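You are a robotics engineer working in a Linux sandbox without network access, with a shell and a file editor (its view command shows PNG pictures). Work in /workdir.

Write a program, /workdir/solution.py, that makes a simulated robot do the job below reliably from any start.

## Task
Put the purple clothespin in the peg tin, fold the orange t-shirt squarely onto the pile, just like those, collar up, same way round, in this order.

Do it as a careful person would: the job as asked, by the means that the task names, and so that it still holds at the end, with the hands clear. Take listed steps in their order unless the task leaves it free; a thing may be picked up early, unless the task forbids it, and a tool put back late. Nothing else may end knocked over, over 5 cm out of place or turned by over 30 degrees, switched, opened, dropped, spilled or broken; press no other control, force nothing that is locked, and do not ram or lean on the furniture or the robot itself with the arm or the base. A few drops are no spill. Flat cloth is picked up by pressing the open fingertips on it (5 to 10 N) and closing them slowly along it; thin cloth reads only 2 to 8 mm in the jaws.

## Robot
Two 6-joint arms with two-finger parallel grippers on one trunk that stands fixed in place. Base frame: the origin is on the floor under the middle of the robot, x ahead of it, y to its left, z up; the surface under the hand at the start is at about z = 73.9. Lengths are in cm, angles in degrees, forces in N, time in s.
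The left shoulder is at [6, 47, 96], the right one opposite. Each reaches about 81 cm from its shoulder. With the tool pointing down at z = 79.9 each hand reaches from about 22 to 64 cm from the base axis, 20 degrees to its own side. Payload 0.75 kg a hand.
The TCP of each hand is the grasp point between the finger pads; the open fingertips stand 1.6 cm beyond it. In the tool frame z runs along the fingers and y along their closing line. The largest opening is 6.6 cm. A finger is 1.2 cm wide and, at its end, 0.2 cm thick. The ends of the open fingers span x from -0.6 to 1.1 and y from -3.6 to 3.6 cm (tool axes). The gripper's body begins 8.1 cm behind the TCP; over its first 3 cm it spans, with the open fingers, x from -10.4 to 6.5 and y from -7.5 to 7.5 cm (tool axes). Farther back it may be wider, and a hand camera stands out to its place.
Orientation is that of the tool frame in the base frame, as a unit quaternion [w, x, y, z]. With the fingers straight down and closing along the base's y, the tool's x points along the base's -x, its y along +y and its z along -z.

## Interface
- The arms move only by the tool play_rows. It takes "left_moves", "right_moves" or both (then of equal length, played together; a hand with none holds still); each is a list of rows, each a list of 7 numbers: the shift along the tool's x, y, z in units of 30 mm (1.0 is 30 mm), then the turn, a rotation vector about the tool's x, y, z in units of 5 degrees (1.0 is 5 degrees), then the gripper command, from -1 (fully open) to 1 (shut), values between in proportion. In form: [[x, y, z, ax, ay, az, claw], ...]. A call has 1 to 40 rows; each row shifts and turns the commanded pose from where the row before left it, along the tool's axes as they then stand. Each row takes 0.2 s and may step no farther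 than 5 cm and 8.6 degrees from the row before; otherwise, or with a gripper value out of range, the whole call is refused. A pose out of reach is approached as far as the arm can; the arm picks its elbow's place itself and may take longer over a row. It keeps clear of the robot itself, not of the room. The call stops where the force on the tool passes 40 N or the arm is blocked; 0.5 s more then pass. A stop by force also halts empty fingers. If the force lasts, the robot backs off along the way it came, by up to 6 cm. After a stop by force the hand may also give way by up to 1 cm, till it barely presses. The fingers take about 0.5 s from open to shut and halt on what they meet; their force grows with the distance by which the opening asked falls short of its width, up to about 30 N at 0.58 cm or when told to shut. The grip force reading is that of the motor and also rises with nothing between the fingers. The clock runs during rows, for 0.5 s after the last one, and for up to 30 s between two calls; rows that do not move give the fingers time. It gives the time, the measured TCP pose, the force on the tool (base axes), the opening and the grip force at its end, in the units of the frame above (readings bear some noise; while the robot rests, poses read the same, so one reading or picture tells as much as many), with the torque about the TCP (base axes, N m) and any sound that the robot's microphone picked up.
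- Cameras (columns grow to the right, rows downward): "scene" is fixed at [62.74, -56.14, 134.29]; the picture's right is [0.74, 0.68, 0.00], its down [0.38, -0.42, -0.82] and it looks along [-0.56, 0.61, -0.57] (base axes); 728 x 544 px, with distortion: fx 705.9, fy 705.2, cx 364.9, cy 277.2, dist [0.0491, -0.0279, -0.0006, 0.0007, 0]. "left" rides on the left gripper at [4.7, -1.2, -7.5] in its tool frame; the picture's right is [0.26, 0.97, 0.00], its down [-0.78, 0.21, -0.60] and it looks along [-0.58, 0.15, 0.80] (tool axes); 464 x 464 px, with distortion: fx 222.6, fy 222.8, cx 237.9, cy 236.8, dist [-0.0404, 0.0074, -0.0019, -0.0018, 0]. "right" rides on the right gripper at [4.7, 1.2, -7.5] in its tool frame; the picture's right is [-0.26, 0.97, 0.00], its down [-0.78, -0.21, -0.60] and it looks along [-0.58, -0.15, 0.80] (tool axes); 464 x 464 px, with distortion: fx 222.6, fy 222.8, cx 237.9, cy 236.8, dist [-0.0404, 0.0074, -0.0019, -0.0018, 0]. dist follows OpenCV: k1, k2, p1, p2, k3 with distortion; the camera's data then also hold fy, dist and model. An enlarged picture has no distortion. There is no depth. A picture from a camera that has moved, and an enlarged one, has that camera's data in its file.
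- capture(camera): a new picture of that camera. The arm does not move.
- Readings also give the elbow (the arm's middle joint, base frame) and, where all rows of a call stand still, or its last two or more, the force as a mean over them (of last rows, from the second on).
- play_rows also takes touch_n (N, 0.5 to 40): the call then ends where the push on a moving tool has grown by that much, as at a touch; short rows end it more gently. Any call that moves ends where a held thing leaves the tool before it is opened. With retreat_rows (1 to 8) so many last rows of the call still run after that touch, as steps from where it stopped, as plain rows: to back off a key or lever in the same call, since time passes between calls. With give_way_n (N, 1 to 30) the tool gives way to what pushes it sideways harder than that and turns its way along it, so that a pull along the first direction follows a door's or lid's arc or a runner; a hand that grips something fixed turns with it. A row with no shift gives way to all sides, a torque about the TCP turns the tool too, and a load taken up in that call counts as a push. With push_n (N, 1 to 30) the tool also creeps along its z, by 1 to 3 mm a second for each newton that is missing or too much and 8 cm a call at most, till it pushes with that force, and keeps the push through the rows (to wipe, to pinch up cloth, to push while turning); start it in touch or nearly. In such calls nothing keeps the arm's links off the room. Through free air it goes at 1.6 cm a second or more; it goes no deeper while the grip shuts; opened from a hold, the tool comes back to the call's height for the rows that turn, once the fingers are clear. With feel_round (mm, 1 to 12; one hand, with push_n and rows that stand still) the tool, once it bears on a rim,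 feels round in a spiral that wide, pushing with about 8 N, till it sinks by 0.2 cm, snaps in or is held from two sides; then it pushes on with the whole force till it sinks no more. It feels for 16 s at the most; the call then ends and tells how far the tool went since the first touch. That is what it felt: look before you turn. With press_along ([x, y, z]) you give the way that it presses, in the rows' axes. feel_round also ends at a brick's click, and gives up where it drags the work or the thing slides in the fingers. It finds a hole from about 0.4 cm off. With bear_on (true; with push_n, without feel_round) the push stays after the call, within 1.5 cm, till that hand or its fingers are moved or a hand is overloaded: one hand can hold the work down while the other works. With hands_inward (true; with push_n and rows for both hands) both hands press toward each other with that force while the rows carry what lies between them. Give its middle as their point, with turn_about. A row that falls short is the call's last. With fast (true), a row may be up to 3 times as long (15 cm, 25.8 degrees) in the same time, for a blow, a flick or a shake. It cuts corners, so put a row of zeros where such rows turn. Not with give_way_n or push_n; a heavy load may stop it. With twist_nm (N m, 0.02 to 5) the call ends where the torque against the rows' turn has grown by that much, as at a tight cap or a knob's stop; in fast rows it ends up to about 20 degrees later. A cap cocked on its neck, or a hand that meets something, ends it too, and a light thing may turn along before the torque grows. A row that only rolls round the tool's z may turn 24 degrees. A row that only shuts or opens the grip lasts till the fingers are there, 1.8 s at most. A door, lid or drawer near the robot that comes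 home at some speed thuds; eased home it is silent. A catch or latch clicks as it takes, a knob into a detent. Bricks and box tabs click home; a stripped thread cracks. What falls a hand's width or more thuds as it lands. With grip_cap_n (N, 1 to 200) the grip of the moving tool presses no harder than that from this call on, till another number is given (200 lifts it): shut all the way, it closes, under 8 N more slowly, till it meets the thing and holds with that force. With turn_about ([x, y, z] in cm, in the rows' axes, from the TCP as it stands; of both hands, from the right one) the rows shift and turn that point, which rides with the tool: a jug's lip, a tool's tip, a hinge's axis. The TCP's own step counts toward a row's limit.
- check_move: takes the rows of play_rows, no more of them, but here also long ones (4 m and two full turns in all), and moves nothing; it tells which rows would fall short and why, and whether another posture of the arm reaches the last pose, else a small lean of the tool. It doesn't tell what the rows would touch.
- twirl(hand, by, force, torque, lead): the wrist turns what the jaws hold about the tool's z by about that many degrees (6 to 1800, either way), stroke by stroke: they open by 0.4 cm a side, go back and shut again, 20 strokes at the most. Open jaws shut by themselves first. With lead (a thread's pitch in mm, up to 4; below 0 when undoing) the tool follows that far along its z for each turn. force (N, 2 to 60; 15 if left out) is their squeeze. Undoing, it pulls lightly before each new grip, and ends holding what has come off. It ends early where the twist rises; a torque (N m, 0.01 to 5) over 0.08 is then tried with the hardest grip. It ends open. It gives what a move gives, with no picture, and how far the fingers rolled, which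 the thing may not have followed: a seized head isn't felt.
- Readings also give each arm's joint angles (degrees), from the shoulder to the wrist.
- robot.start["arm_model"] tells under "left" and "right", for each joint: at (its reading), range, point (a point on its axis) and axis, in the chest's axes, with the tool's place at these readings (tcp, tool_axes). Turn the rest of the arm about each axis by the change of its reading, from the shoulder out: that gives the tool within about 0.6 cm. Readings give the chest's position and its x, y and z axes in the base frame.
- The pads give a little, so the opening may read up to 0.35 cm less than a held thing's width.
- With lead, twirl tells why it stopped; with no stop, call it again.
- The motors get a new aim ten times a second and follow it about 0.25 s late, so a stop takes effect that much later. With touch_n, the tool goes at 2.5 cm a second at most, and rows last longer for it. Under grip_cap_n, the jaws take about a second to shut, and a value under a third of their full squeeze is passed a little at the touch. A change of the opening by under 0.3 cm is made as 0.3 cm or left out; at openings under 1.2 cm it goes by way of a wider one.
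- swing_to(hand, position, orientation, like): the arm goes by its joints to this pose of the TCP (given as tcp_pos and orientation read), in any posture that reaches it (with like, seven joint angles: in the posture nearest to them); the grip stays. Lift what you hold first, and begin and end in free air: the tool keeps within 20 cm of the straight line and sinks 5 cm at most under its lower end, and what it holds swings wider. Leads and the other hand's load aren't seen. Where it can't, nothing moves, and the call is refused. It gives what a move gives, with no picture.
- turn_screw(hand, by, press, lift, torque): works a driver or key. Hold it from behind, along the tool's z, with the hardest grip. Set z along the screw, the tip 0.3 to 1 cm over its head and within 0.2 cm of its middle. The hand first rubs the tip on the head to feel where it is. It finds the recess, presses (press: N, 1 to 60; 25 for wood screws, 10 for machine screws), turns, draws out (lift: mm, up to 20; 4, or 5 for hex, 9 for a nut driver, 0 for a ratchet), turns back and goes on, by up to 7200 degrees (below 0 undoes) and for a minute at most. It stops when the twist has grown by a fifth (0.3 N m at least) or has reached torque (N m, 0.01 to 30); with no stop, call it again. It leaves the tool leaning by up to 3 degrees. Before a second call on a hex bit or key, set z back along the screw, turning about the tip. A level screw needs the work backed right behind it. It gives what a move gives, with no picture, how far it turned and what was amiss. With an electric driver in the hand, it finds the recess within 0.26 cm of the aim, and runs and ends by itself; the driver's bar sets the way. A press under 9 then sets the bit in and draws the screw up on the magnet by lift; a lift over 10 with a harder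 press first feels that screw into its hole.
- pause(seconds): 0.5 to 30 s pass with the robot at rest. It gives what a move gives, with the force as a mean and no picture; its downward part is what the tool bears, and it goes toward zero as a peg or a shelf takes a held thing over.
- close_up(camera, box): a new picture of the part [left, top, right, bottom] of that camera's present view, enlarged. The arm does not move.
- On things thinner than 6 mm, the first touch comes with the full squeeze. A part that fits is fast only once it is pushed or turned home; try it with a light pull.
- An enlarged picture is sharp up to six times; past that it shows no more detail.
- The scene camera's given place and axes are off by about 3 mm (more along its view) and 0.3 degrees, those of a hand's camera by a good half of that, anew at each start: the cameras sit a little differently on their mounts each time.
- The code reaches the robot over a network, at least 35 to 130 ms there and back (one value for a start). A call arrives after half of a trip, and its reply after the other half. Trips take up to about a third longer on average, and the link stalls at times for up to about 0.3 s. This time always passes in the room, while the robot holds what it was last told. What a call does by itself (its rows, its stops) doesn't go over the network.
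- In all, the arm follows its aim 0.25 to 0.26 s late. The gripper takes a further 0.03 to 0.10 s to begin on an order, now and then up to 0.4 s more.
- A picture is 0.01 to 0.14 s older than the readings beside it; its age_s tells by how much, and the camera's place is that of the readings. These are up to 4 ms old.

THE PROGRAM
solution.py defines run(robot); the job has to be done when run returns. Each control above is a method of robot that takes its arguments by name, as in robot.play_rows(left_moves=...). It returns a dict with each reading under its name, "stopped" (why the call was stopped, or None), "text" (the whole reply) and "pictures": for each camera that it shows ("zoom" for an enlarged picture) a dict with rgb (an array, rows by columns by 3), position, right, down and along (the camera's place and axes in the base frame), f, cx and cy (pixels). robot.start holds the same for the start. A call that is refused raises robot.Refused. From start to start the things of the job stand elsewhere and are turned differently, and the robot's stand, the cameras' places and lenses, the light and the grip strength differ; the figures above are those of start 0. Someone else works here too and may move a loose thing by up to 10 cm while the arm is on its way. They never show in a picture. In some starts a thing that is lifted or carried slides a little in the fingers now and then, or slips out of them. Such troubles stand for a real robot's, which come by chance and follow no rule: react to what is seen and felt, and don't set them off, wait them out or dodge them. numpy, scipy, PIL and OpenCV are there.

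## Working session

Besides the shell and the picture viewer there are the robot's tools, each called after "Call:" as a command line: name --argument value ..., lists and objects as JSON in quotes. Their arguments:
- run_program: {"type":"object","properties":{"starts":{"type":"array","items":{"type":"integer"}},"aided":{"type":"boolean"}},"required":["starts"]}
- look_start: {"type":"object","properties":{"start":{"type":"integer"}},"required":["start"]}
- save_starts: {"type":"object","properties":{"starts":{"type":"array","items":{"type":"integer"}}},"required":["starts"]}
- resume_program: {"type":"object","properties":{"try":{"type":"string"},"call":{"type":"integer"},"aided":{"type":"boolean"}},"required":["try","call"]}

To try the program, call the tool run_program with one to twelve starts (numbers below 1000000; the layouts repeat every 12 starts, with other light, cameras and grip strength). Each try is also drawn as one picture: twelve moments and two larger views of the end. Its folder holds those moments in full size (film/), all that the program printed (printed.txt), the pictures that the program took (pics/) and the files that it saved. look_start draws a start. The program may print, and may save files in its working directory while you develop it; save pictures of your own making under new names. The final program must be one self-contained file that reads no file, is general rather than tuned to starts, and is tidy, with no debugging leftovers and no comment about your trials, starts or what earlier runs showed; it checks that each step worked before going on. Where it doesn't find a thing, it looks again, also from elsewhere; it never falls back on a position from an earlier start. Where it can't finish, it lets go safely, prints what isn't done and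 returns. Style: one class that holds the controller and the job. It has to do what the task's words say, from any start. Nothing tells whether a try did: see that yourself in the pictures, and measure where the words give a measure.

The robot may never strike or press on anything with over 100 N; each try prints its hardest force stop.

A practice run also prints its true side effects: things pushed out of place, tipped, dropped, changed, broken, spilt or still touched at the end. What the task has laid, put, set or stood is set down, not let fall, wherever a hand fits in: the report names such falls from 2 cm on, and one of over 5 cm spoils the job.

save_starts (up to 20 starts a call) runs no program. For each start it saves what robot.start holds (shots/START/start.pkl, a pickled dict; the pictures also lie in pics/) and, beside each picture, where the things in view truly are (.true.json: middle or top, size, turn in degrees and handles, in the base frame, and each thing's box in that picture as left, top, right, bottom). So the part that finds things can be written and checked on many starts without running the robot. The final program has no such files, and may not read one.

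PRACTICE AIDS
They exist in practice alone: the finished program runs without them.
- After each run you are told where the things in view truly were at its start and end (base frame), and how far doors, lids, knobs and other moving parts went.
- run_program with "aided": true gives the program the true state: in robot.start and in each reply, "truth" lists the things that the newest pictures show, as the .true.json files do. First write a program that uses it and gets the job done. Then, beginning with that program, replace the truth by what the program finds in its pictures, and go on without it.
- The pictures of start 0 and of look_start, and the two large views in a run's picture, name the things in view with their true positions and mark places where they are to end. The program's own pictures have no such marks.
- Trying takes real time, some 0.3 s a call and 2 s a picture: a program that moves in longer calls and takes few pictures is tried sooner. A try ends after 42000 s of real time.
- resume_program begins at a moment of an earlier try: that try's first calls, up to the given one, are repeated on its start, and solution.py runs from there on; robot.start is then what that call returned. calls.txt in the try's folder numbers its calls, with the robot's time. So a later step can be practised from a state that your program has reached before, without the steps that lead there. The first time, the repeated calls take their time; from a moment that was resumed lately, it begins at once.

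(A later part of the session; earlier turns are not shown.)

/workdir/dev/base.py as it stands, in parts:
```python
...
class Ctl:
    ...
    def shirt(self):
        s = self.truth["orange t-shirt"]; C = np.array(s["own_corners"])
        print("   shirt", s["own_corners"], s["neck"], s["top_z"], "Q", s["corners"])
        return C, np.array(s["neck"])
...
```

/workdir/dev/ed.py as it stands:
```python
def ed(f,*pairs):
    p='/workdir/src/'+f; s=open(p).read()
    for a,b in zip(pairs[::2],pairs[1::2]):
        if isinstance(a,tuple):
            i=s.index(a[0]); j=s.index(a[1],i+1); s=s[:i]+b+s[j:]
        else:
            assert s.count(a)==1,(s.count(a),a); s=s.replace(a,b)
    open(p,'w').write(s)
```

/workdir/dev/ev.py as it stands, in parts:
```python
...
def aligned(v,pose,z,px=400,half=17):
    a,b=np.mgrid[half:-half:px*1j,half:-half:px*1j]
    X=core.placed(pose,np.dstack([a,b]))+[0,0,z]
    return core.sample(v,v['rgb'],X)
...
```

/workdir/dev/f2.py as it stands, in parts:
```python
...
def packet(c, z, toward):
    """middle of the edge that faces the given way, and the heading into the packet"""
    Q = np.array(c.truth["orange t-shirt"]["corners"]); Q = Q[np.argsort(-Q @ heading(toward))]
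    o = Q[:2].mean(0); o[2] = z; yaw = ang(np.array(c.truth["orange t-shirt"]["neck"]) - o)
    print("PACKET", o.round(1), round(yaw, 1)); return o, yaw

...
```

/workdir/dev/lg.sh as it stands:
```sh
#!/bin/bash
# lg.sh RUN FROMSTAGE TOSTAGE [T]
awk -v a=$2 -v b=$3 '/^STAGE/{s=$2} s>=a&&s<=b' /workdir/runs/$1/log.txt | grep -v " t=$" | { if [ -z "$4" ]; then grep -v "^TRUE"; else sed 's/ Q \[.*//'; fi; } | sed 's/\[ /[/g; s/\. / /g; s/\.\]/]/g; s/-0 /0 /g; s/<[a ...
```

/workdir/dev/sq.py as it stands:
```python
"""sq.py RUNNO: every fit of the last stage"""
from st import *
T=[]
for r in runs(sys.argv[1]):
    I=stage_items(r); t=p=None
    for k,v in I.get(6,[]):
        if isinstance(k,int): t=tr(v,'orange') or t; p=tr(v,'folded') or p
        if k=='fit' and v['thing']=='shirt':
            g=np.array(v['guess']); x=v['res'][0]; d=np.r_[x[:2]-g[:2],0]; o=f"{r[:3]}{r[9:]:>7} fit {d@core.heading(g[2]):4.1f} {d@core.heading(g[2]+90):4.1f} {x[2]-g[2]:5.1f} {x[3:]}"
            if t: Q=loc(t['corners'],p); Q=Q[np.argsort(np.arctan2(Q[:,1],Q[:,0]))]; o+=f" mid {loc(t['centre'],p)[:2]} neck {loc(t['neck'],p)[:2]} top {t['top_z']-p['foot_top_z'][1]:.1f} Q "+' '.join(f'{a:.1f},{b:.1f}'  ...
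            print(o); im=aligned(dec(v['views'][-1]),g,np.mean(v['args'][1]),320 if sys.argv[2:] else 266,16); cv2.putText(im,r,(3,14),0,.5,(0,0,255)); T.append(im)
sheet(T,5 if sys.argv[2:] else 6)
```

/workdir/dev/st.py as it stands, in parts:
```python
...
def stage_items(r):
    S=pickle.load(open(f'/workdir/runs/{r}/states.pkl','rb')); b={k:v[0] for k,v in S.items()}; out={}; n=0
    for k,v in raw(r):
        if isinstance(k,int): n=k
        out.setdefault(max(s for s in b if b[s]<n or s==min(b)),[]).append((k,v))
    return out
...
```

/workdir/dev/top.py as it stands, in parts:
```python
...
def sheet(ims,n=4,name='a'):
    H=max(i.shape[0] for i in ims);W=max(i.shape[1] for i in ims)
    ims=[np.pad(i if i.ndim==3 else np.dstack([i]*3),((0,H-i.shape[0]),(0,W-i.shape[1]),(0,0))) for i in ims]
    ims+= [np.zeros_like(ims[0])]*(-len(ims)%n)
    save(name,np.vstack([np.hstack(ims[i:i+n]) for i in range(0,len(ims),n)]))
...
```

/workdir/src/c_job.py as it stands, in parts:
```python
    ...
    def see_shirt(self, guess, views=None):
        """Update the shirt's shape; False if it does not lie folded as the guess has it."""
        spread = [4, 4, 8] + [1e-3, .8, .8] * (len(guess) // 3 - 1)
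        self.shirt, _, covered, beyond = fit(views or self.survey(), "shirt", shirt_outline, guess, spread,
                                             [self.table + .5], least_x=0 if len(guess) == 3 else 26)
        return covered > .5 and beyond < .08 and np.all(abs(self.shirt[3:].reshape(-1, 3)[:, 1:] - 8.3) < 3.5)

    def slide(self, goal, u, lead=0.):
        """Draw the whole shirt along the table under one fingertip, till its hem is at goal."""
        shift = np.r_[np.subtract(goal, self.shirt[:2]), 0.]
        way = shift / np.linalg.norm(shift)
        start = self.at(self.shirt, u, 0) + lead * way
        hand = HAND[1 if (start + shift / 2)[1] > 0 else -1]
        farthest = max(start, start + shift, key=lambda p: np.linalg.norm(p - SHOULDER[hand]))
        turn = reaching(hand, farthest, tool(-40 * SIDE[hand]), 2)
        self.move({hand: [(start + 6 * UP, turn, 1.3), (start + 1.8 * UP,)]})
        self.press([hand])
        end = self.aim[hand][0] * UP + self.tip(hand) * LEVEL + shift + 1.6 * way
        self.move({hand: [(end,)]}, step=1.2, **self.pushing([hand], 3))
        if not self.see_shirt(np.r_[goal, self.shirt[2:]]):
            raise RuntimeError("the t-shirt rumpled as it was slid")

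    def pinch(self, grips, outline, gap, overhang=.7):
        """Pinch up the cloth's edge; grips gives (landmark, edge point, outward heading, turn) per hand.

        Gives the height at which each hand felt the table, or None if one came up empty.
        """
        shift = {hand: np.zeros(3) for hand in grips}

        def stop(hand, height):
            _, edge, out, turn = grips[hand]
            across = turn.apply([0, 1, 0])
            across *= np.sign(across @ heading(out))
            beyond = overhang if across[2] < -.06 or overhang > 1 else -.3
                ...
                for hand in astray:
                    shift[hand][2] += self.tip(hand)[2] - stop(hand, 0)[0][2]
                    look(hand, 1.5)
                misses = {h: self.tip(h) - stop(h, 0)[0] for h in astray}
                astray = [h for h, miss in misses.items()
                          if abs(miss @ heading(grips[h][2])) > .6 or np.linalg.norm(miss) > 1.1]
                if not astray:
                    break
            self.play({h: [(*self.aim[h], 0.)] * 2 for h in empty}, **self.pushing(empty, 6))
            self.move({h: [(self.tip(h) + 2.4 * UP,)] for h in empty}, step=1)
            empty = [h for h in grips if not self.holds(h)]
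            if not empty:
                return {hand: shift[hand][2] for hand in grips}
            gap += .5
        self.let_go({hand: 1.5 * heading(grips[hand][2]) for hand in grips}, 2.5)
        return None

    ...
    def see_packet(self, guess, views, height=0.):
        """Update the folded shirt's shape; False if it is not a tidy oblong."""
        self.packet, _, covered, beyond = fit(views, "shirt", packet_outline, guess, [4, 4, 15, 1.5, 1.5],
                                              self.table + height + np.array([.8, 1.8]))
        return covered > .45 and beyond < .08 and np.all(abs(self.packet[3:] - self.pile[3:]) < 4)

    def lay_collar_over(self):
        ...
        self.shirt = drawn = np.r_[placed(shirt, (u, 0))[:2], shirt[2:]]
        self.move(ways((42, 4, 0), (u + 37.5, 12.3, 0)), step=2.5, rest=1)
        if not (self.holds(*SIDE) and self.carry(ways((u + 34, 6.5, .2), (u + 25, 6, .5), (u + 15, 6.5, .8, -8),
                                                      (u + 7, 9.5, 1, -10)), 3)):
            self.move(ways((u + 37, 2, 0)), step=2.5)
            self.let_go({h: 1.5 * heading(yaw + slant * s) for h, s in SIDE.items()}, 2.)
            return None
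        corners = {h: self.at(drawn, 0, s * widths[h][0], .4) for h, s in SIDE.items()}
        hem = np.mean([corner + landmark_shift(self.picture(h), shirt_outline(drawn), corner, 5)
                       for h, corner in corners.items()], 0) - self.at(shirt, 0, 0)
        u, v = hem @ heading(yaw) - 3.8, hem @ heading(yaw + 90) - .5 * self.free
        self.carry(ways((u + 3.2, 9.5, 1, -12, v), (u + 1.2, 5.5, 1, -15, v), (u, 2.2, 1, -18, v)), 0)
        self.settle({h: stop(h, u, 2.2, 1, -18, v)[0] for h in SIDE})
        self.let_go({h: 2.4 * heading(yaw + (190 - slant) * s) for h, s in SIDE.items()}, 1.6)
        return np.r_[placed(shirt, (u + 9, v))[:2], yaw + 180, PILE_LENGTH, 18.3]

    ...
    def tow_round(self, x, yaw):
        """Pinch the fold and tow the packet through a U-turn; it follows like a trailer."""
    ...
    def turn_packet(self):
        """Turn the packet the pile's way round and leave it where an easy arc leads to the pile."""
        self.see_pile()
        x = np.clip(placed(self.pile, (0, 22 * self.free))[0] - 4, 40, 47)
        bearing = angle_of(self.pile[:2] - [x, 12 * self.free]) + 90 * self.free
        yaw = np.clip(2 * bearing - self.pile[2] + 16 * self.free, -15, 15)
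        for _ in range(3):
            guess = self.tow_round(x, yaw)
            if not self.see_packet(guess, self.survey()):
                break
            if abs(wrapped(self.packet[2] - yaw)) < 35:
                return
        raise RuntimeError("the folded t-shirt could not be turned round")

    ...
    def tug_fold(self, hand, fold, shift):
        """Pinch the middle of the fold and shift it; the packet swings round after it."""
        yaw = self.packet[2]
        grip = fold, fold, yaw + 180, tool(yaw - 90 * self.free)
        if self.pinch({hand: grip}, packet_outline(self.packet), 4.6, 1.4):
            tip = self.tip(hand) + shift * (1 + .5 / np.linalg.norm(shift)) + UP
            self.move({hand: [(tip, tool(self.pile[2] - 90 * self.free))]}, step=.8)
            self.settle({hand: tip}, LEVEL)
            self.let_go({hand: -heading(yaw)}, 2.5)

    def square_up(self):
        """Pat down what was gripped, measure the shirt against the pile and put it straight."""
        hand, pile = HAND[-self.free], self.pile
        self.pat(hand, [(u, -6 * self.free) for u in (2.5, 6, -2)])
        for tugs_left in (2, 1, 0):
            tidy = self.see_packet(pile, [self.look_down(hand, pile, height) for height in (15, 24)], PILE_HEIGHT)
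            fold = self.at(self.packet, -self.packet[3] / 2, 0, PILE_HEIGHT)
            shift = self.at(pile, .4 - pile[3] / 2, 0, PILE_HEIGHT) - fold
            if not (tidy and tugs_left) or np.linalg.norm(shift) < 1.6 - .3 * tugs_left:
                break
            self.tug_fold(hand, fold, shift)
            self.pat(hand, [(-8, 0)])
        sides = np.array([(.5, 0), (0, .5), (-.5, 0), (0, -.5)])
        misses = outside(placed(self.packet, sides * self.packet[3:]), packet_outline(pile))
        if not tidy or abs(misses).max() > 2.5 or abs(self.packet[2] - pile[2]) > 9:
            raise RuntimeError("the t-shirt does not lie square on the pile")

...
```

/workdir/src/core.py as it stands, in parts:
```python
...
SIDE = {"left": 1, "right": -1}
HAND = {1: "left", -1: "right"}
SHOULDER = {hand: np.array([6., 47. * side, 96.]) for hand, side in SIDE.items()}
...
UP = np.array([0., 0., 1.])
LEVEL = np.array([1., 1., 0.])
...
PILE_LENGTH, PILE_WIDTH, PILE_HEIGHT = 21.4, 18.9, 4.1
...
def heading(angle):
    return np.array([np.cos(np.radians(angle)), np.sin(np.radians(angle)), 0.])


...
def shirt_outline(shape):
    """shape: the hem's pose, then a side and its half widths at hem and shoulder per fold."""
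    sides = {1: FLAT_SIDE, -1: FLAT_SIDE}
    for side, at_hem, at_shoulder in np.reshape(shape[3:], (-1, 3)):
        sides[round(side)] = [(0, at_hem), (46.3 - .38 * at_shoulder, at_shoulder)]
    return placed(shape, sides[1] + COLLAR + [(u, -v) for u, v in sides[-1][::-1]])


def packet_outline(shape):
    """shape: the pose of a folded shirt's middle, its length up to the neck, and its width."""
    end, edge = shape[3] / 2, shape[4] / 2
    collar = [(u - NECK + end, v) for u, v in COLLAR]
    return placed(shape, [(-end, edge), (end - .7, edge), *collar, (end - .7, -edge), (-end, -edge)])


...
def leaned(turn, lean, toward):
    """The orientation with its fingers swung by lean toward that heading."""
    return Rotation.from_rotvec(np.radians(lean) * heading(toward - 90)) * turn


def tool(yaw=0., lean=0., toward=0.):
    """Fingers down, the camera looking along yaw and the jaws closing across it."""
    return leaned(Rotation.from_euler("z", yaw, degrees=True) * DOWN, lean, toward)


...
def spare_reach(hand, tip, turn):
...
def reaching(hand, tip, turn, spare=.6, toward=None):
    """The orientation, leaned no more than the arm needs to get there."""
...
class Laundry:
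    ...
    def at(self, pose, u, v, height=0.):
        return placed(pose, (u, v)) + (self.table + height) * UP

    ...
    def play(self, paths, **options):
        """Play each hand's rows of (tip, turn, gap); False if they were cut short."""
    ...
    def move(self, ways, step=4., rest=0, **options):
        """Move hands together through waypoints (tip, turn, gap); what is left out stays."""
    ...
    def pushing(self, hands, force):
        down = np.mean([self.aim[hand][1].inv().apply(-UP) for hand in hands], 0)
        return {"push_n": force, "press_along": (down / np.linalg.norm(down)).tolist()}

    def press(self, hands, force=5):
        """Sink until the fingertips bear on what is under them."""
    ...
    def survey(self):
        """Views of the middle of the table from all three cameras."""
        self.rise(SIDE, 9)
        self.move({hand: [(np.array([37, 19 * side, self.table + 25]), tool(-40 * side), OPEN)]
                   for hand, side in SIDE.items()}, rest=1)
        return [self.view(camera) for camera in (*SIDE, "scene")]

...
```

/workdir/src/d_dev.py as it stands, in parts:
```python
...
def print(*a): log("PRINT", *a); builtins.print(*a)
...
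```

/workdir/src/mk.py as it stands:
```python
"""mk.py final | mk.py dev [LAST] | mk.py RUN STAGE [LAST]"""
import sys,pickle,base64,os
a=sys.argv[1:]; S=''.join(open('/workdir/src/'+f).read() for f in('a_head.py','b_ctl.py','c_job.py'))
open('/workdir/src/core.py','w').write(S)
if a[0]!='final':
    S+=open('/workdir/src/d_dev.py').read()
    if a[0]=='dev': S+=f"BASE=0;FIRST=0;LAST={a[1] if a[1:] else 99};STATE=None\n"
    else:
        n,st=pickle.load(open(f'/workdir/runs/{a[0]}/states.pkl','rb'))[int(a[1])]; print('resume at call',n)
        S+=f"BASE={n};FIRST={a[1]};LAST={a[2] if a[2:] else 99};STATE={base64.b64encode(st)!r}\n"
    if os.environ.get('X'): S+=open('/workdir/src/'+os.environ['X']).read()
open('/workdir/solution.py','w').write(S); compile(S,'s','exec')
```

View /workdir/pics/a.png

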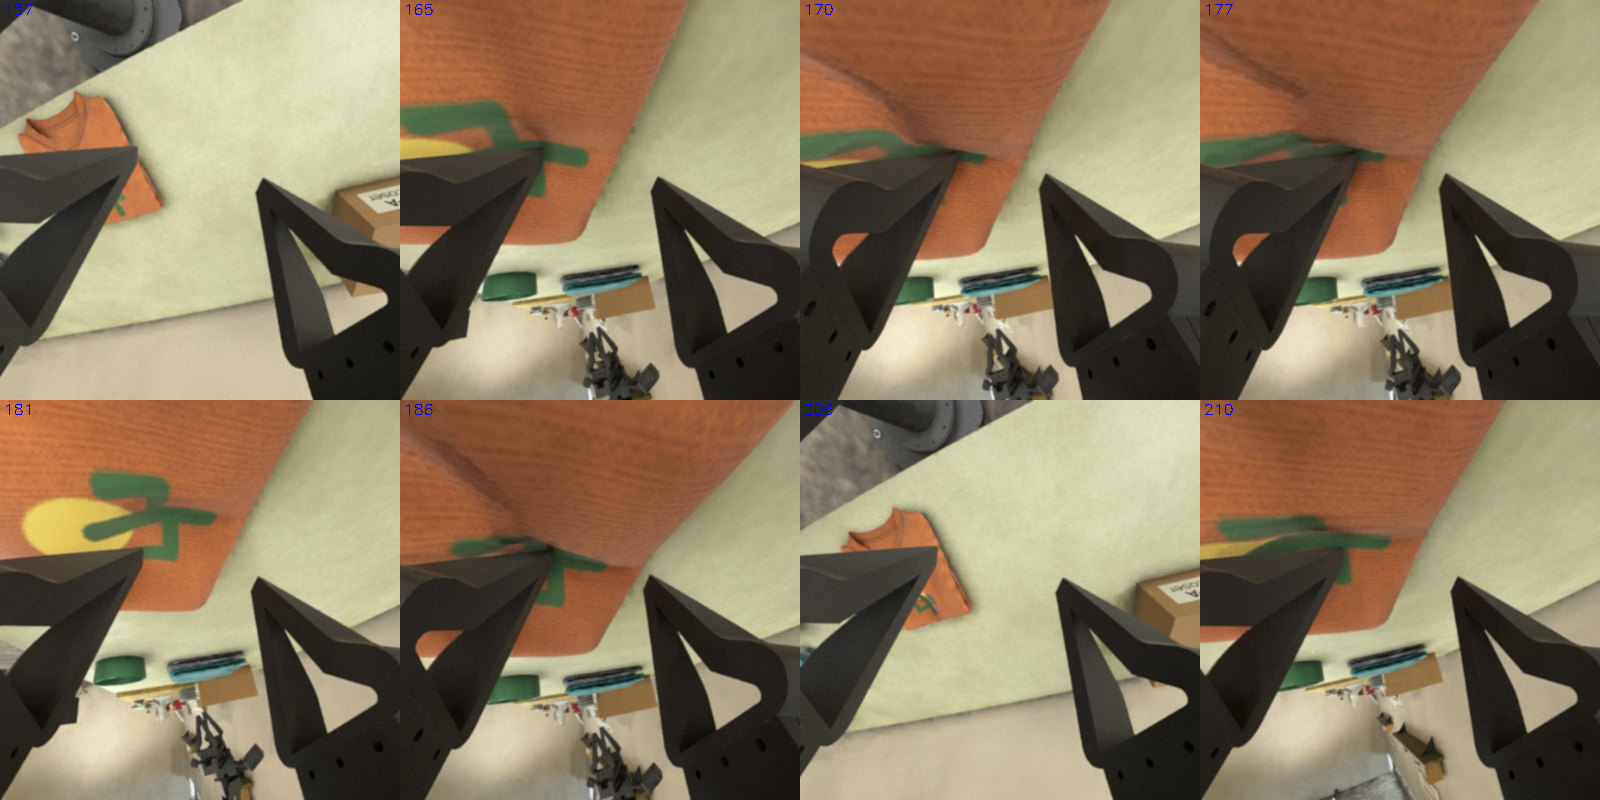

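```bash
cd /workdir/dev && ./lg.sh 045_start2411 1 3 | grep -n "FIT\|STAGE\|slide\|carry\|lay_" | cut -c1-210; for s in 00 01 02 03 04 05 06 07 08 09 10; do ./lg.sh 045_start24$s 2 3 | grep "FIT" | cut -c10-60 | tr '\n' ' ';  ./lg.sh 045_start24$s 3 3 | grep LM | tail -2 | tr '\n' ' '; echo; done; python3 st.py 045 2,3,4 >/dev/null
```

```text
1:STAGE 1 fold_first_side call 64 table 73.58 squint w=282
5:FIT shirt [27.6 -11.2 -4 ] cov 0.97 out 0.00 guess [26.9 -12.9 0 ]
8:FIT pile [53.5 -55.5 2.9 20.8 18.2] cov 0.90 out 0.00 guess [53.4 -55.4 2.3]
10:FIT shirt [27.7 -11.1 -4 ] cov 0.97 out 0.00 guess [27.3 -12.8 0 ]
11:85 slide t=82.2 | l [49.9 0.4 75.9] d=[0.3 0.2 0.5] l=19 F=[-1 1 1] g=1.29/0
14:88 slide t=89.5 | l [47.8 21.7 73.9] d=[0.2 -1.3 0.5] l=20 F=[1 -3 6] g=1.25/0
17:FIT shirt [26.2 9 -1.8] cov 1.00 out 0.00 guess [25.5 10 -4 ]
29:105 lay_side_over t=106.0 | l [26.7 -22.8 77.9] d=[0.5 -0.2 0.9] l=44 F=[1 -1 1] g=0.17/30 | r [57.5 -31 81.7] d=[-0.1 0.1 -0.1] l=14 F=[3 1 -1] g=0.2/30
31:107 carry t=111.3 | l [26 -12.6 74.6] d=[-0.2 -0.4 -0.4] l=12 F=[1 -4 1] g=0.17/30 | r [57.7 -5.2 76.4] d=[0.1 -0.2 1.5] l=26 F=[0 -1 1] g=0.2/30
37:FIT shirt [24.3 -8.9 -1.1 -1 8.3 8.6] cov 1.00 out 0.00 guess [24 -9 0]
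38:STAGE 2 fold_second_side call 115 table 73.58 squint [1.7 -0.8 -2 ] [-1 -1.6 1.9] w=733
50:127 lay_side_over t=136.3 | l [53.6 23.1 82.1] d=[-0.5 -0.5 0.1] l=14 F=[4 -2 -2] g=0.2/30 | r [23.2 14.8 78.6] d=[0.5 -0.3 1.3] l=17 F=[0 1 1] g=0.46/7
52:129 carry t=141.8 | l [54.3 -2.5 77 ] d=[0.2 0 1.9] l=35 F=[0 0 1] g=0.2/29 | r [22.7 4.3 74.7] d=[0 -0.4 -0.5] l=7 F=[2 2 -1] g=0.46/7
57:FIT shirt [18.8 2.6 -5.9 -1 8 8 1 7.6 9.3] cov 1.00 out 0.00 guess [20.5 1.5 0 ]
58:STAGE 3 fold_in_half call 136 table 73.58 squint [1.7 -0.8 -2 ] [-1 -1.6 1.9] w=1110
70:148 lay_collar_over t=165.3 | l [68 4.4 85.1] d=[-1 -0.2 -0.7] l=53 F=[-3 0 -1] g=0.23/30 | r [67.3 -9.6 86.3] d=[-0.2 0 0.6] l=37 F=[-5 -3 0] g=0.33/30
71:149 carry t=169.2 | l [38.2 7.6 83.1] d=[-0.5 -0.1 0.1] l=34 F=[3 -3 -2] g=0.2/30 | r [37.4 -6.9 82.7] d=[0.2 -0.5 -0.1] l=33 F=[2 2 -1] g=0.33/30
74:152 carry t=171.7 | l [29.2 3.5 77.3] d=[0.2 -0.5 1.5] l=37 F=[0 -1 2] g=0.2/30 | r [28.2 -10.1 76.6] d=[0.6 0.1 1.1] l=36 F=[0 1 2] g=0.33/30
79:FIT shirt [38.1 -4.3 172.9 21.2 17 ] cov 0.99 out 0.00 guess [37.2 -4 174.1]
 [18.8 1.7 -1.7 -1 7.4 8.5 1 8.9 9.2] cov 1.00 out   [39.5 1.1 181.6 21.7 18 ] cov 1.00 out 0.00 guess  LM [1.6 -0.9] LM [1.9 -0.4] 
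 [20 0.1 1.2 -1 8.4 8.3 1 9.5 8.9] cov 1.00 out 0.0  [39 1.1 181.5 22.2 17.8] cov 1.00 out 0.00 guess [ LM [2.9 -0.9] LM [2.5 0.6] 
 [18.2 0.9 -0.8 -1 9.2 8.8 1 8.7 9.1] cov 1.00 out   [38.7 -0.6 180.1 21.9 18.2] cov 1.00 out 0.00 gues LM [2.5 -0.4] LM [1.5 0.1] 
 [19.6 2.7 0.6 -1 9.2 8.7 1 9.4 8.7] cov 1.00 out 0  [39.4 5.3 178.9 21.1 18.9] cov 1.00 out 0.00 guess LM [2.2 2 ] LM [0.6 3.3] 
 [19.3 2 -2 -1 9.6 9.1 1 9.1 8.3] cov 1.00 out 0.00  [38.7 0.2 180.3 21.7 18.5] cov 1.00 out 0.00 guess LM [1.8 -1.3] LM [1 -0.6] 
 [19.2 0.8 0.7 -1 7.5 9.1 1 8.7 9.1] cov 1.00 out 0  [38.9 2.3 179.6 21.6 18 ] cov 1.00 out 0.00 guess  LM [1.2 1.5] LM [-0.2 1.6] 
 [19.2 1.2 -0.9 -1 7.9 8.4 1 8.3 9.7] cov 1.00 out   [38.4 1.5 177 21.5 18 ] cov 0.84 out 0.00 guess [3 LM [0.8 0.9] LM [0.6 1.9] 
 [18.5 1.8 -3.1 -1 7.7 7.9 1 7.7 8.6] cov 1.00 out   [38.3 -0.9 177.6 21.7 17 ] cov 1.00 out 0.00 guess LM [2.3 -2.1] LM [1.9 -1.2] 
 [19 2.3 -3.5 -1 8.5 8.6 1 7.9 8.7] cov 1.00 out 0.  [36.8 -3.3 177.5 21.8 17.6] cov 1.00 out 0.00 gues LM [1 -4.5] LM [1 -3] 
 [21.3 -1.2 1.8 -1 7.9 9.7 1 9.3 9 ] cov 1.00 out 0  [37.9 1.1 184.2 21.4 18.7] cov 0.99 out 0.00 guess LM [0.2 0.2] LM [0.3 1.5] 
 [20.6 0.2 0 -1 8.3 7.7 1 9.2 8.5] cov 1.00 out 0.0  [38.6 0.5 177.4 21.5 17.7] cov 1.00 out 0.00 guess LM [1.5 -0.3] LM [1 0.2] 
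```

View /workdir/pics/a.png

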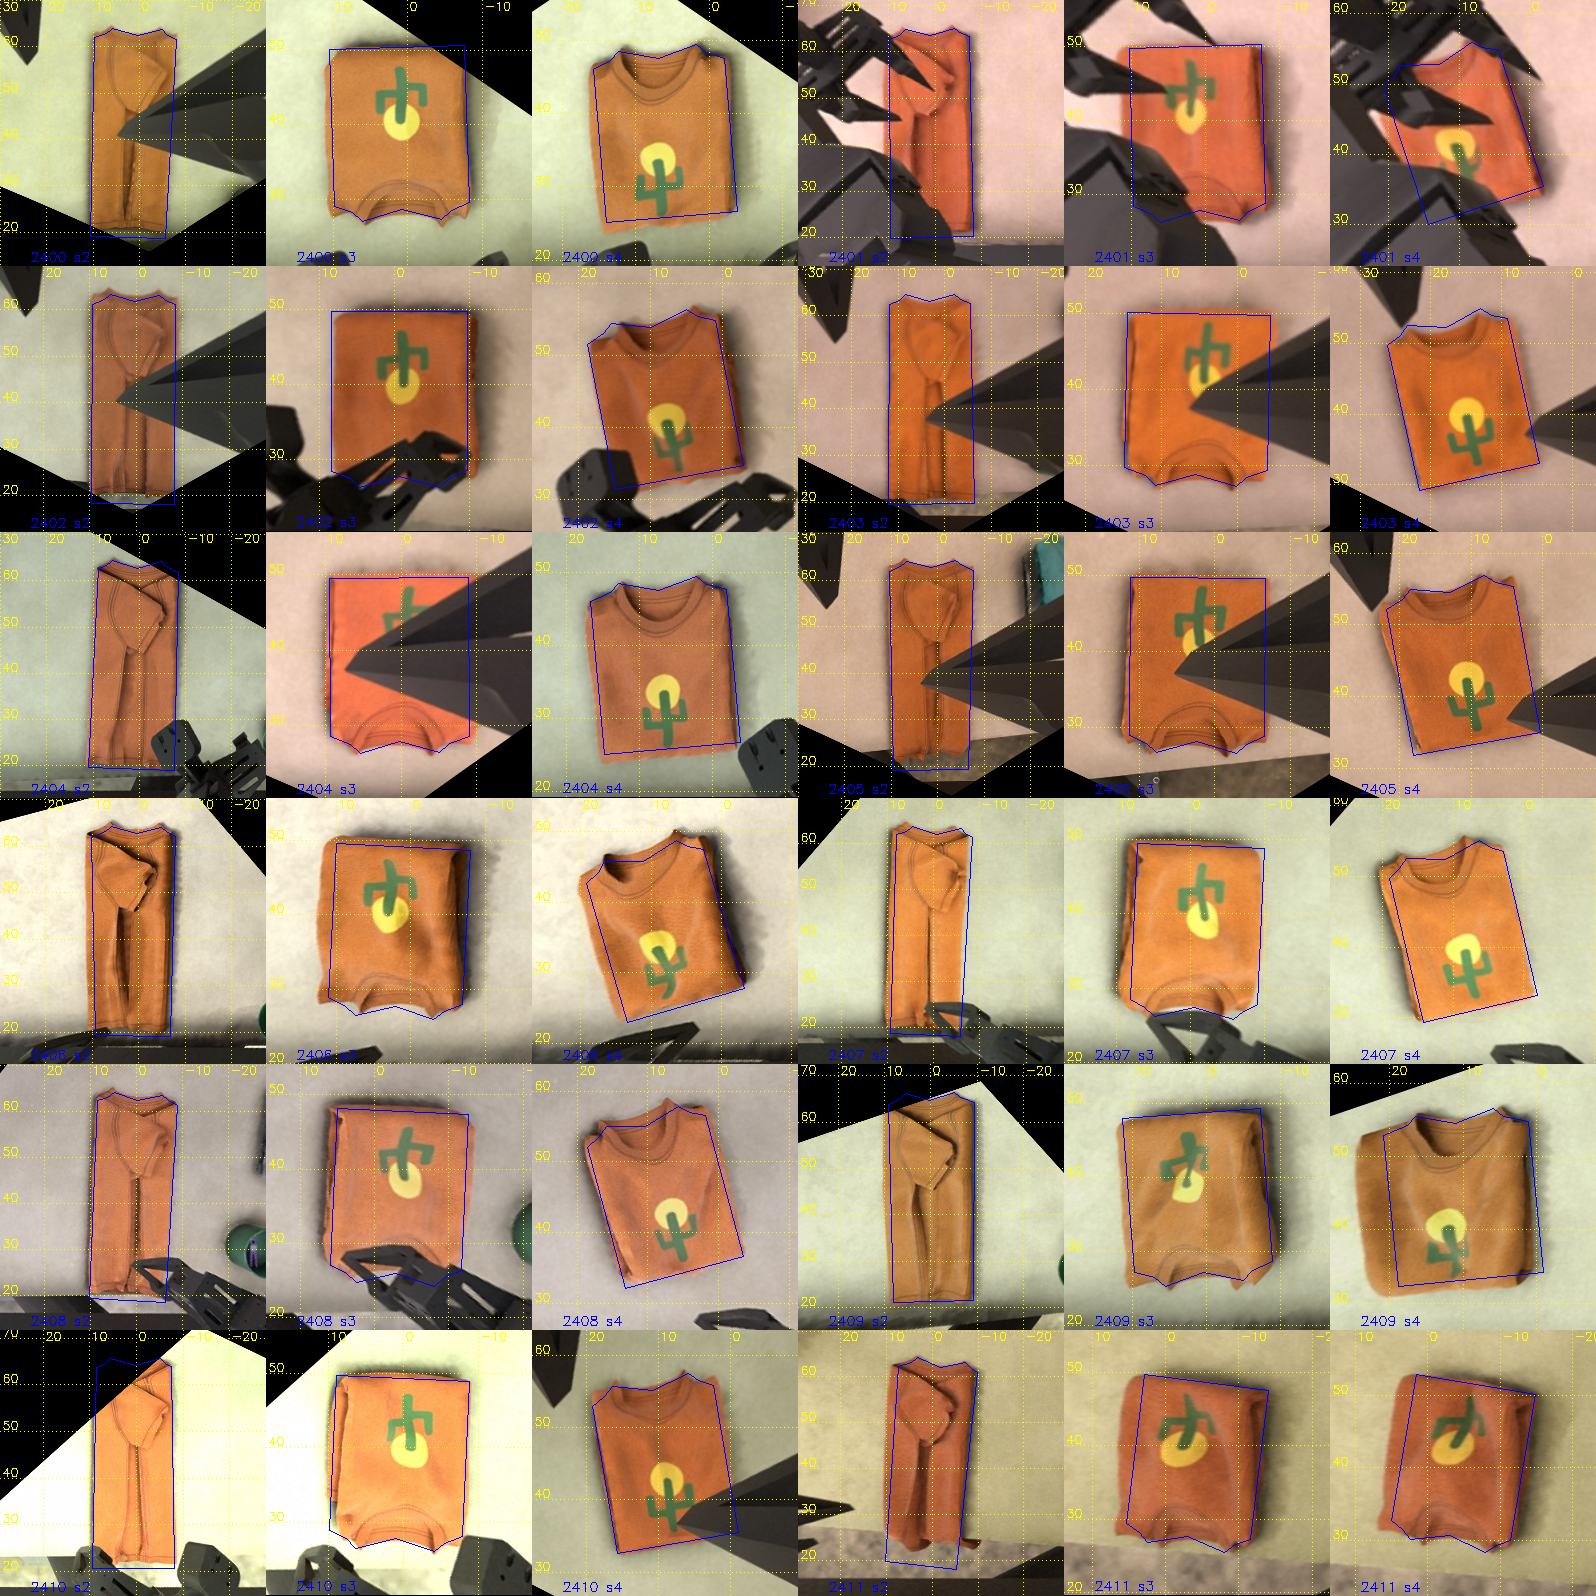

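```bash
cd /workdir/dev && python3 - <<'E'
import sys; sys.path[:0]=['/workdir/src']
from core import *
np.set_printoptions(suppress=True,precision=1)
for x,y,c in [(50,5,0),(50,1,0),(49,-3,-3),(49,-6,-7),(51,-7,-7),(51,-10,-10)]:
    fold=np.array([x,y,73.6]); o=f"{x,y,c}"
    for tw in (None,c-90,c-80,c-75):
        t=reaching('left',fold,leaned(tool(c-90),8,c+180),toward=tw); a=t.apply([0,1,0]); a*=np.sign(a@heading(c))
        o+=f" | lean {np.degrees(np.arccos(-t.apply(UP)[2])):4.0f} outer up {np.degrees(np.arcsin(a[2])):4.0f} sp {spare_reach('left',fold,t):.1f}"
    print(o)
E
./lg.sh 045_start2405 6 6 | head -22 | cut -c1-150
```

```text
(50, 5, 0) | lean    8 outer up    0 sp 0.6 | lean   21 outer up   -8 sp 0.6 | lean   17 outer up   -5 sp 0.7 | lean   15 outer up   -4 sp 0.6
(50, 1, 0) | lean   15 outer up    6 sp 0.7 | lean   39 outer up   -6 sp 0.6 | lean   27 outer up   -3 sp 0.7 | lean   24 outer up   -1 sp 0.7
(49, -3, -3) | lean   22 outer up   10 sp 0.7 | lean   50 outer up   -5 sp -1.1 | lean   40 outer up    0 sp 0.6 | lean   34 outer up    2 sp 0.6
(49, -6, -7) | lean   29 outer up   17 sp 0.7 | lean   50 outer up   -5 sp -3.7 | lean   49 outer up    2 sp -1.3 | lean   48 outer up    6 sp -0.3
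(51, -7, -7) | lean   37 outer up   23 sp 0.6 | lean   50 outer up   -5 sp -5.7 | lean   49 outer up    2 sp -3.3 | lean   48 outer up    6 sp -2.2
(51, -10, -10) | lean   44 outer up   28 sp -0.3 | lean   50 outer up   -5 sp -8.2 | lean   49 outer up    2 sp -5.7 | lean   48 outer up    6 sp -4.6
STAGE 6 square_up call 204 table 73.78 squint [-3.1 -0.9 0.8] [0.9 -1.3 1.3] w=2947
205 pat t=274.0 | r [54.1 -34.4 84.1] d=[-0.6 0.3 -0.3] l=2 F=[1 0 -1] g=2.49/0
206 rise t=274.8 | r [54.4 -34.4 87.6] d=[-0.3 0.4 -0.2] l=2 F=[1 -1 -1] g=2.49/0
207 look_down t=276.2 | r [52.9 -28.7 90 ] d=[-0.2 0.2 1.2] l=13 F=[-4 -2 -1] g=6.58/0
209 look_down t=277.6 | r [52.7 -28.8 97.9] d=[-0.4 0.1 0.2] l=13 F=[-5 -2 -2] g=6.58/0
FIT shirt [55.5 -29 11.9 19.9 17.8] cov 0.94 out 0.00 guess [56.1 -28.6 5.8]
211 pinch t=281.5 | r [46.8 -30.4 81.4] d=[0.2 0.5 0.5] l=1 F=[0 0 0] g=5.99/0
LM [-0.6 -0.2]
213 pinch t=282.5 | r [46.2 -30.4 79.7] d=[0.3 0.6 0.3] l=1 F=[2 0 1] g=4.59/0
214 settle t=283.3 | r [45.6 -30.7 79.2] d=[-0.1 0.8 -0.3] l=1 F=[1 0 0] g=4.59/0
215 settle t=284.1 | r [45.7 -30.9 79.2] d=[-0.4 0.9 -0.3] l=1 F=[0 0 0] g=4.59/0
216 press t=285.7 | r [46 -30.8 78.2] d=[-0.1 1 -1.4] l=1 F=[1 1 2] g=4.59/0
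217 press t=286.9 | r [46.1 -30.8 78 ] d=[0 1 0.5] l=1 F=[-3 0 8] g=4.54/0
LM [-0.2 1.5]
219 pinch t=288.4 | r [46.4 -30.8 78 ] d=[0.3 1 0.6] l=2 F=[1 0 8] g=0.36/33
220 pinch t=289.8 | r [45.8 -30.7 79.3] d=[-0.6 0.2 -1.1] l=2 F=[0 0 -1] g=0.34/33
221 tug_fold t=291.0 | r [45.6 -28.6 80.2] d=[-0.7 0.1 -0.1] l=1 F=[0 -1 -1] g=0.34/33
222 settle t=291.8 | r [46.3 -28.3 80.8] d=[-0.6 0.5 0.5] l=1 F=[-2 -1 1] g=0.34/33
223 settle t=292.7 | r [46.4 -28.4 80.9] d=[-0.4 0.8 0.3] l=1 F=[-1 -1 0] g=0.34/33
224 let_go t=294.9 | r [45.1 -29.1 83.8] d=[-0.6 0.4 -0.9] l=2 F=[-1 2 -1] g=2.44/0
225 pat t=299.5 | r [47.3 -28.9 83.6] d=[-0.9 0.5 -0.8] l=2 F=[0 0 -1] g=2.44/0
226 rise t=300.3 | r [47.5 -28.8 87.3] d=[-0.7 0.6 -0.4] l=2 F=[-1 0 -1] g=2.44/0
```

```bash
cd /workdir/dev && python3 - <<'E'
from ed import ed
ed('c_job.py',
("    def slide(self, goal, u, lead=0.):","    def pinch("),
'''    def drag(self, middle, shift, lead):
        """Draw cloth along the table under one fingertip, set down by lead ahead of its middle."""
        shift = np.r_[shift, 0.]
        way = shift / np.linalg.norm(shift)
        start = middle + lead * way
        hand = HAND[1 if (start + shift / 2)[1] > 0 else -1]
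        farthest = max(start, start + shift, key=lambda p: np.linalg.norm(p - SHOULDER[hand]))
        turn = reaching(hand, farthest, tool(-40 * SIDE[hand]), 2)
        self.move({hand: [(start + 6 * UP, turn, 1.3), (start + 1.8 * UP,)]})
        self.press([hand])
        end = self.aim[hand][0] * UP + self.tip(hand) * LEVEL + shift + 1.6 * way
        self.move({hand: [(end,)]}, step=1.2, **self.pushing([hand], 3))

    def slide(self, goal, u, lead=0.):
        """Draw the whole shirt along till its hem is at goal."""
        self.drag(self.at(self.shirt, u, 0), goal - self.shirt[:2], lead)
        if not self.see_shirt(np.r_[goal, self.shirt[2:]]):
            raise RuntimeError("the t-shirt rumpled as it was slid")

''',
"def pinch(self, grips, outline, gap, overhang=.7):","def pinch(self, grips, outline, gap, overhang=.7, follow=0.):",
"""        Gives the height at which each hand felt""","""        The outer finger comes down beyond the edge by overhang; the hand goes inward by follow as it
        shuts. Gives the height at which each hand felt""",
"""            self.play({h: [(*self.aim[h], 0.)] * 2 for h in empty}, **self.pushing(empty, 6))
""","""            self.play({h: [(self.aim[h][0] - follow * heading(grips[h][2]), self.aim[h][1], 0.)] * 2 for h in empty},
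                      **self.pushing(empty, 6))
""",
"shirt_outline(drawn), corner, 5)","shirt_outline(drawn), corner, 6)",
"""            guess = self.tow_round(x, yaw)
            if not self.see_packet(guess, self.survey()):
""","""            if np.linalg.norm((self.at(self.packet, -self.packet[3] / 2, 0) - SHOULDER[HAND[self.free]])[:2]) < 65.7:
                guess = self.tow_round(x, yaw)
            else:
                guess = np.r_[38, 3 * self.free, self.packet[2:]]
                self.drag(self.at(self.packet, 0, 0, 1), guess[:2] - self.packet[:2], 5)
            if not self.see_packet(guess, self.survey()):
""",
"""16 * self.free, -15, 15)
        for _ in range(3):""","""16 * self.free, -15, 15)
        for _ in range(5):""",
"""        if self.pinch({hand: grip}, packet_outline(self.packet), 4.6, 1.4):
            tip = self.tip(hand) + shift * (1 + .5 / np.linalg.norm(shift)) + UP
""","""        if self.pinch({hand: grip}, packet_outline(self.packet), 4.6, 1.4, 2.):
            tip = self.tip(hand) + shift + .7 * UP
""",
"""            shift = self.at(pile, .4 - pile[3] / 2, 0, PILE_HEIGHT) - fold
            if not (tidy and tugs_left) or np.linalg.norm(shift) < 1.6 - .3 * tugs_left:""",
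"""            shift = self.at(pile, .5 - pile[3] / 2, 0, PILE_HEIGHT) - fold
            overhang = max(shift @ heading(pile[2]), 0)
            shift -= overhang * heading(pile[2])
            if not (tidy and tugs_left) or np.linalg.norm(shift) < 1.6 - .3 * tugs_left + overhang:""",
)
E
python3 - <<'E'
import numpy as np
for x,y,l,a in [(39.5,1.1,21.7,1.6),(39,1.1,22.2,1.5),(38.7,-.6,21.9,0),(38.7,.2,21.7,0),(38.3,-.9,21.7,-2.4),(36.8,-3.3,21.8,-2.5),(38.6,.5,21.5,-2.6),(38.1,-4.3,21.2,-7)]:
    print(round(np.hypot(x+l/2-6,y+l/2*np.radians(a)-47),1),end=' ')
E
cd ..; python3 src/mk.py 045_start2411 4
```

```text
63.6 63.4 64.6 63.9 64.8 65.7 63.9 67.7 resume at call 159
```

```bash
cd /workdir && sed -i 's/< 65.7:/< 65.2:/' src/c_job.py && python3 src/mk.py 045_start2411 4
```

```text
resume at call 159
```

Call:
resume_program --try "045_start2411" --call 159 --aided true

```text
start 2411: the program ran to its end; ended at 288 s after 69 calls; force stops 0; side effects: none; picture: runs/046_start2411/film.png
truly, at the start (base frame, cm): purple clothespin middle [52.8, 24.0, 73.8], turned 88.0 degrees; peg tin top [33.3, -41.8, 73.7], turned 179.0 degrees; orange t-shirt middle [50.6, -12.0, 73.5], its own corners (two of the hem, then the upper outer ends) [[26.6, -27.5, 73.5], [28.3, 5.8, 73.5], [63.4, 12.6, 73.6], [60.7, -37.8, 73.6]], the middle of its top edge [70.8, -13.1, 73.5], 100% lying open; clothespin jaw middle [53.6, 24.1, 73.8], turned to -0.0 degrees (shut 0.0, open 14.0); peg tin middle [33.3, -41.8, 75.3], turned -91.0 degrees
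truly, at the end (base frame, cm): purple clothespin middle [32.6, -41.9, 74.2], turned -178.0 degrees; peg tin top [33.3, -41.8, 73.7], turned 179.0 degrees; orange t-shirt middle [52.7, -55.0, 78.8], its own corners (two of the hem, then the upper outer ends) [[60.8, -52.1, 78.5], [59.5, -54.3, 78.7], [53.6, -55.8, 79.2], [57.1, -60.1, 79.5]], the middle of its top edge [63.9, -53.3, 77.6], 26% lying open; folded child t-shirt middle [54.3, -54.3, 74.3], turned -90.0 degrees; peg tin middle [33.3, -41.8, 75.3], turned -91.0 degrees; clothespin jaw middle [32.5, -41.1, 74.2], turned to -0.0 degrees (shut 0.0, open 14.0); rag carton middle [64.2, -83.2, 79.3], turned -90.0 degrees; mending carton middle [74.6, 44.4, 79.3], turned -100.0 degrees
truly, parts that move: clothespin jaw turns from 0 (shut) to 14 (open) degrees: -0 at the start, -0 to -0 on the way, -0 at the end
```

```bash
cd /workdir/dev; python3 sq.py 046; ./lg.sh 046_start2411 4 6 | grep "FIT\|g=0\.\|drag\|let_go" | cut -c1-140; cat > al.py <<'E'
"""al.py RUN [px]: every packet fit, drawn in the frame of the fit (last stage: of the pile)"""
from st import *
T=[]
for r in sys.argv[1].split(','):
  for s,I in stage_items(r).items():
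    for k,v in I:
        if k=='fit' and v['thing']=='shirt' and v['outline']=='packet_outline':
            V=v['views']; im=aligned(dec(V[0] if len(V)==3 else V[-1]),v['guess'] if s==6 else v['res'][0],np.mean(v['args'][1]),320,16); cv2.putText(im,f'{r} s{s}',(3,14),0,.5,(0,0,255)); T.append(im)
sheet(T,5)
E
python3 al.py 046_start2411
```

```text
046   2411 fit -0.4 -0.7  12.1 [19.2 17. ] mid [-0.8 -0.6] neck [10.   2.1] top 3.8 Q -8.5,-10.5 10.9,-7.4 7.6,10.2 -11.8,5.5
046   2411 fit -1.1  0.4   3.0 [19.5 16.5] mid [-1.6  0.2] neck [9.7 1.3] top 3.9 Q -11.5,-7.5 9.8,-8.0 8.3,9.5 -11.3,7.9
FIT pile [53.4 -55.4 2.7 20.8 18.2] cov 0.99 out 0.00 guess [53.6 -55.5 2.4]
164 drag t=185.8 | l [37.7 0.5 77.1] d=[-0.3 -0.2 0.7] l=0 F=[-2 3 0] g=1.32/0
168 drag t=191.8 | l [37.3 7.9 74.3] d=[-0.4 -1.3 0.4] l=1 F=[2 -5 5] g=1.32/0
FIT shirt [37.8 3.3 173 21 17 ] cov 0.98 out 0.00 guess [38 3 172.9]
179 pinch t=203.9 | l [47.6 1.3 74 ] d=[0.1 -0.8 0.6] l=11 F=[-1 2 8] g=0.36/31
180 pinch t=205.3 | l [47.3 1.4 75.4] d=[-0.3 0.1 -1.1] l=10 F=[-3 4 0] g=0.36/30
181 tow_round t=214.0 | l [36.7 21.8 75.7] d=[1.8 10.2 -0.9] l=0 F=[1 0 -2] g=0.33/30
182 tow_round t=216.4 | l [34.5 11.6 76.5] d=[-0.4 0 -0.1] l=1 F=[-1 2 0] g=0.33/30
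183 let_go t=218.7 | l [32.6 10.9 80 ] d=[-0.1 -0.1 -0.6] l=0 F=[2 -1 -2] g=2.05/0
FIT shirt [42.8 13.1 14.6 20 17.1] cov 0.94 out 0.00 guess [43.2 13.9 15 ]
FIT shirt [41.5 13.2 12.8 18.3 17 ] cov 0.78 out 0.00 guess [42.8 13.1 14.6]
200 scoop t=239.8 | r [43.4 9.5 74.5] d=[-0.8 0.7 0.8] l=42 F=[2 5 5] g=0.82/21
201 carry t=248.4 | r [53.6 -54.9 84.5] d=[-1.2 5 5.3] l=4 F=[-3 2 0] g=0.76/18
202 carry t=249.9 | r [54.1 -59.2 79.4] d=[-0.8 0.8 0.2] l=4 F=[-3 1 1] g=0.76/19
203 settle t=250.7 | r [54.9 -59.8 79.2] d=[-0.6 0.9 0.2] l=4 F=[-4 2 2] g=0.76/19
FIT shirt [53 -56.1 14.9 19.2 17 ] cov 0.94 out 0.00 guess [53.4 -55.4 2.7]
217 pinch t=273.3 | r [45.8 -58.2 77.7] d=[-0.7 -0.4 0.6] l=1 F=[-8 0 13] g=0.4/30
218 pinch t=274.6 | r [45.4 -58 79.5] d=[-0.4 0.2 -0.6] l=1 F=[3 0 -2] g=0.36/30
219 tug_fold t=275.9 | r [44.7 -55.5 79.8] d=[-0.5 -0.1 -0.4] l=1 F=[3 -1 -1] g=0.36/30
220 settle t=276.7 | r [44.7 -55.3 79.9] d=[-0.9 -0.1 -0.3] l=1 F=[-1 0 -1] g=0.36/30
221 settle t=277.4 | r [45.3 -55.2 80.2] d=[-0.8 0 0 ] l=1 F=[-4 1 0] g=0.36/30
222 let_go t=279.6 | r [44.1 -55.2 83.3] d=[-0.8 0.3 -0.9] l=2 F=[0 1 -2] g=2.48/0
FIT shirt [52.3 -55 5.8 19.5 16.5] cov 0.96 out 0.00 guess [53.4 -55.4 2.7]
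```

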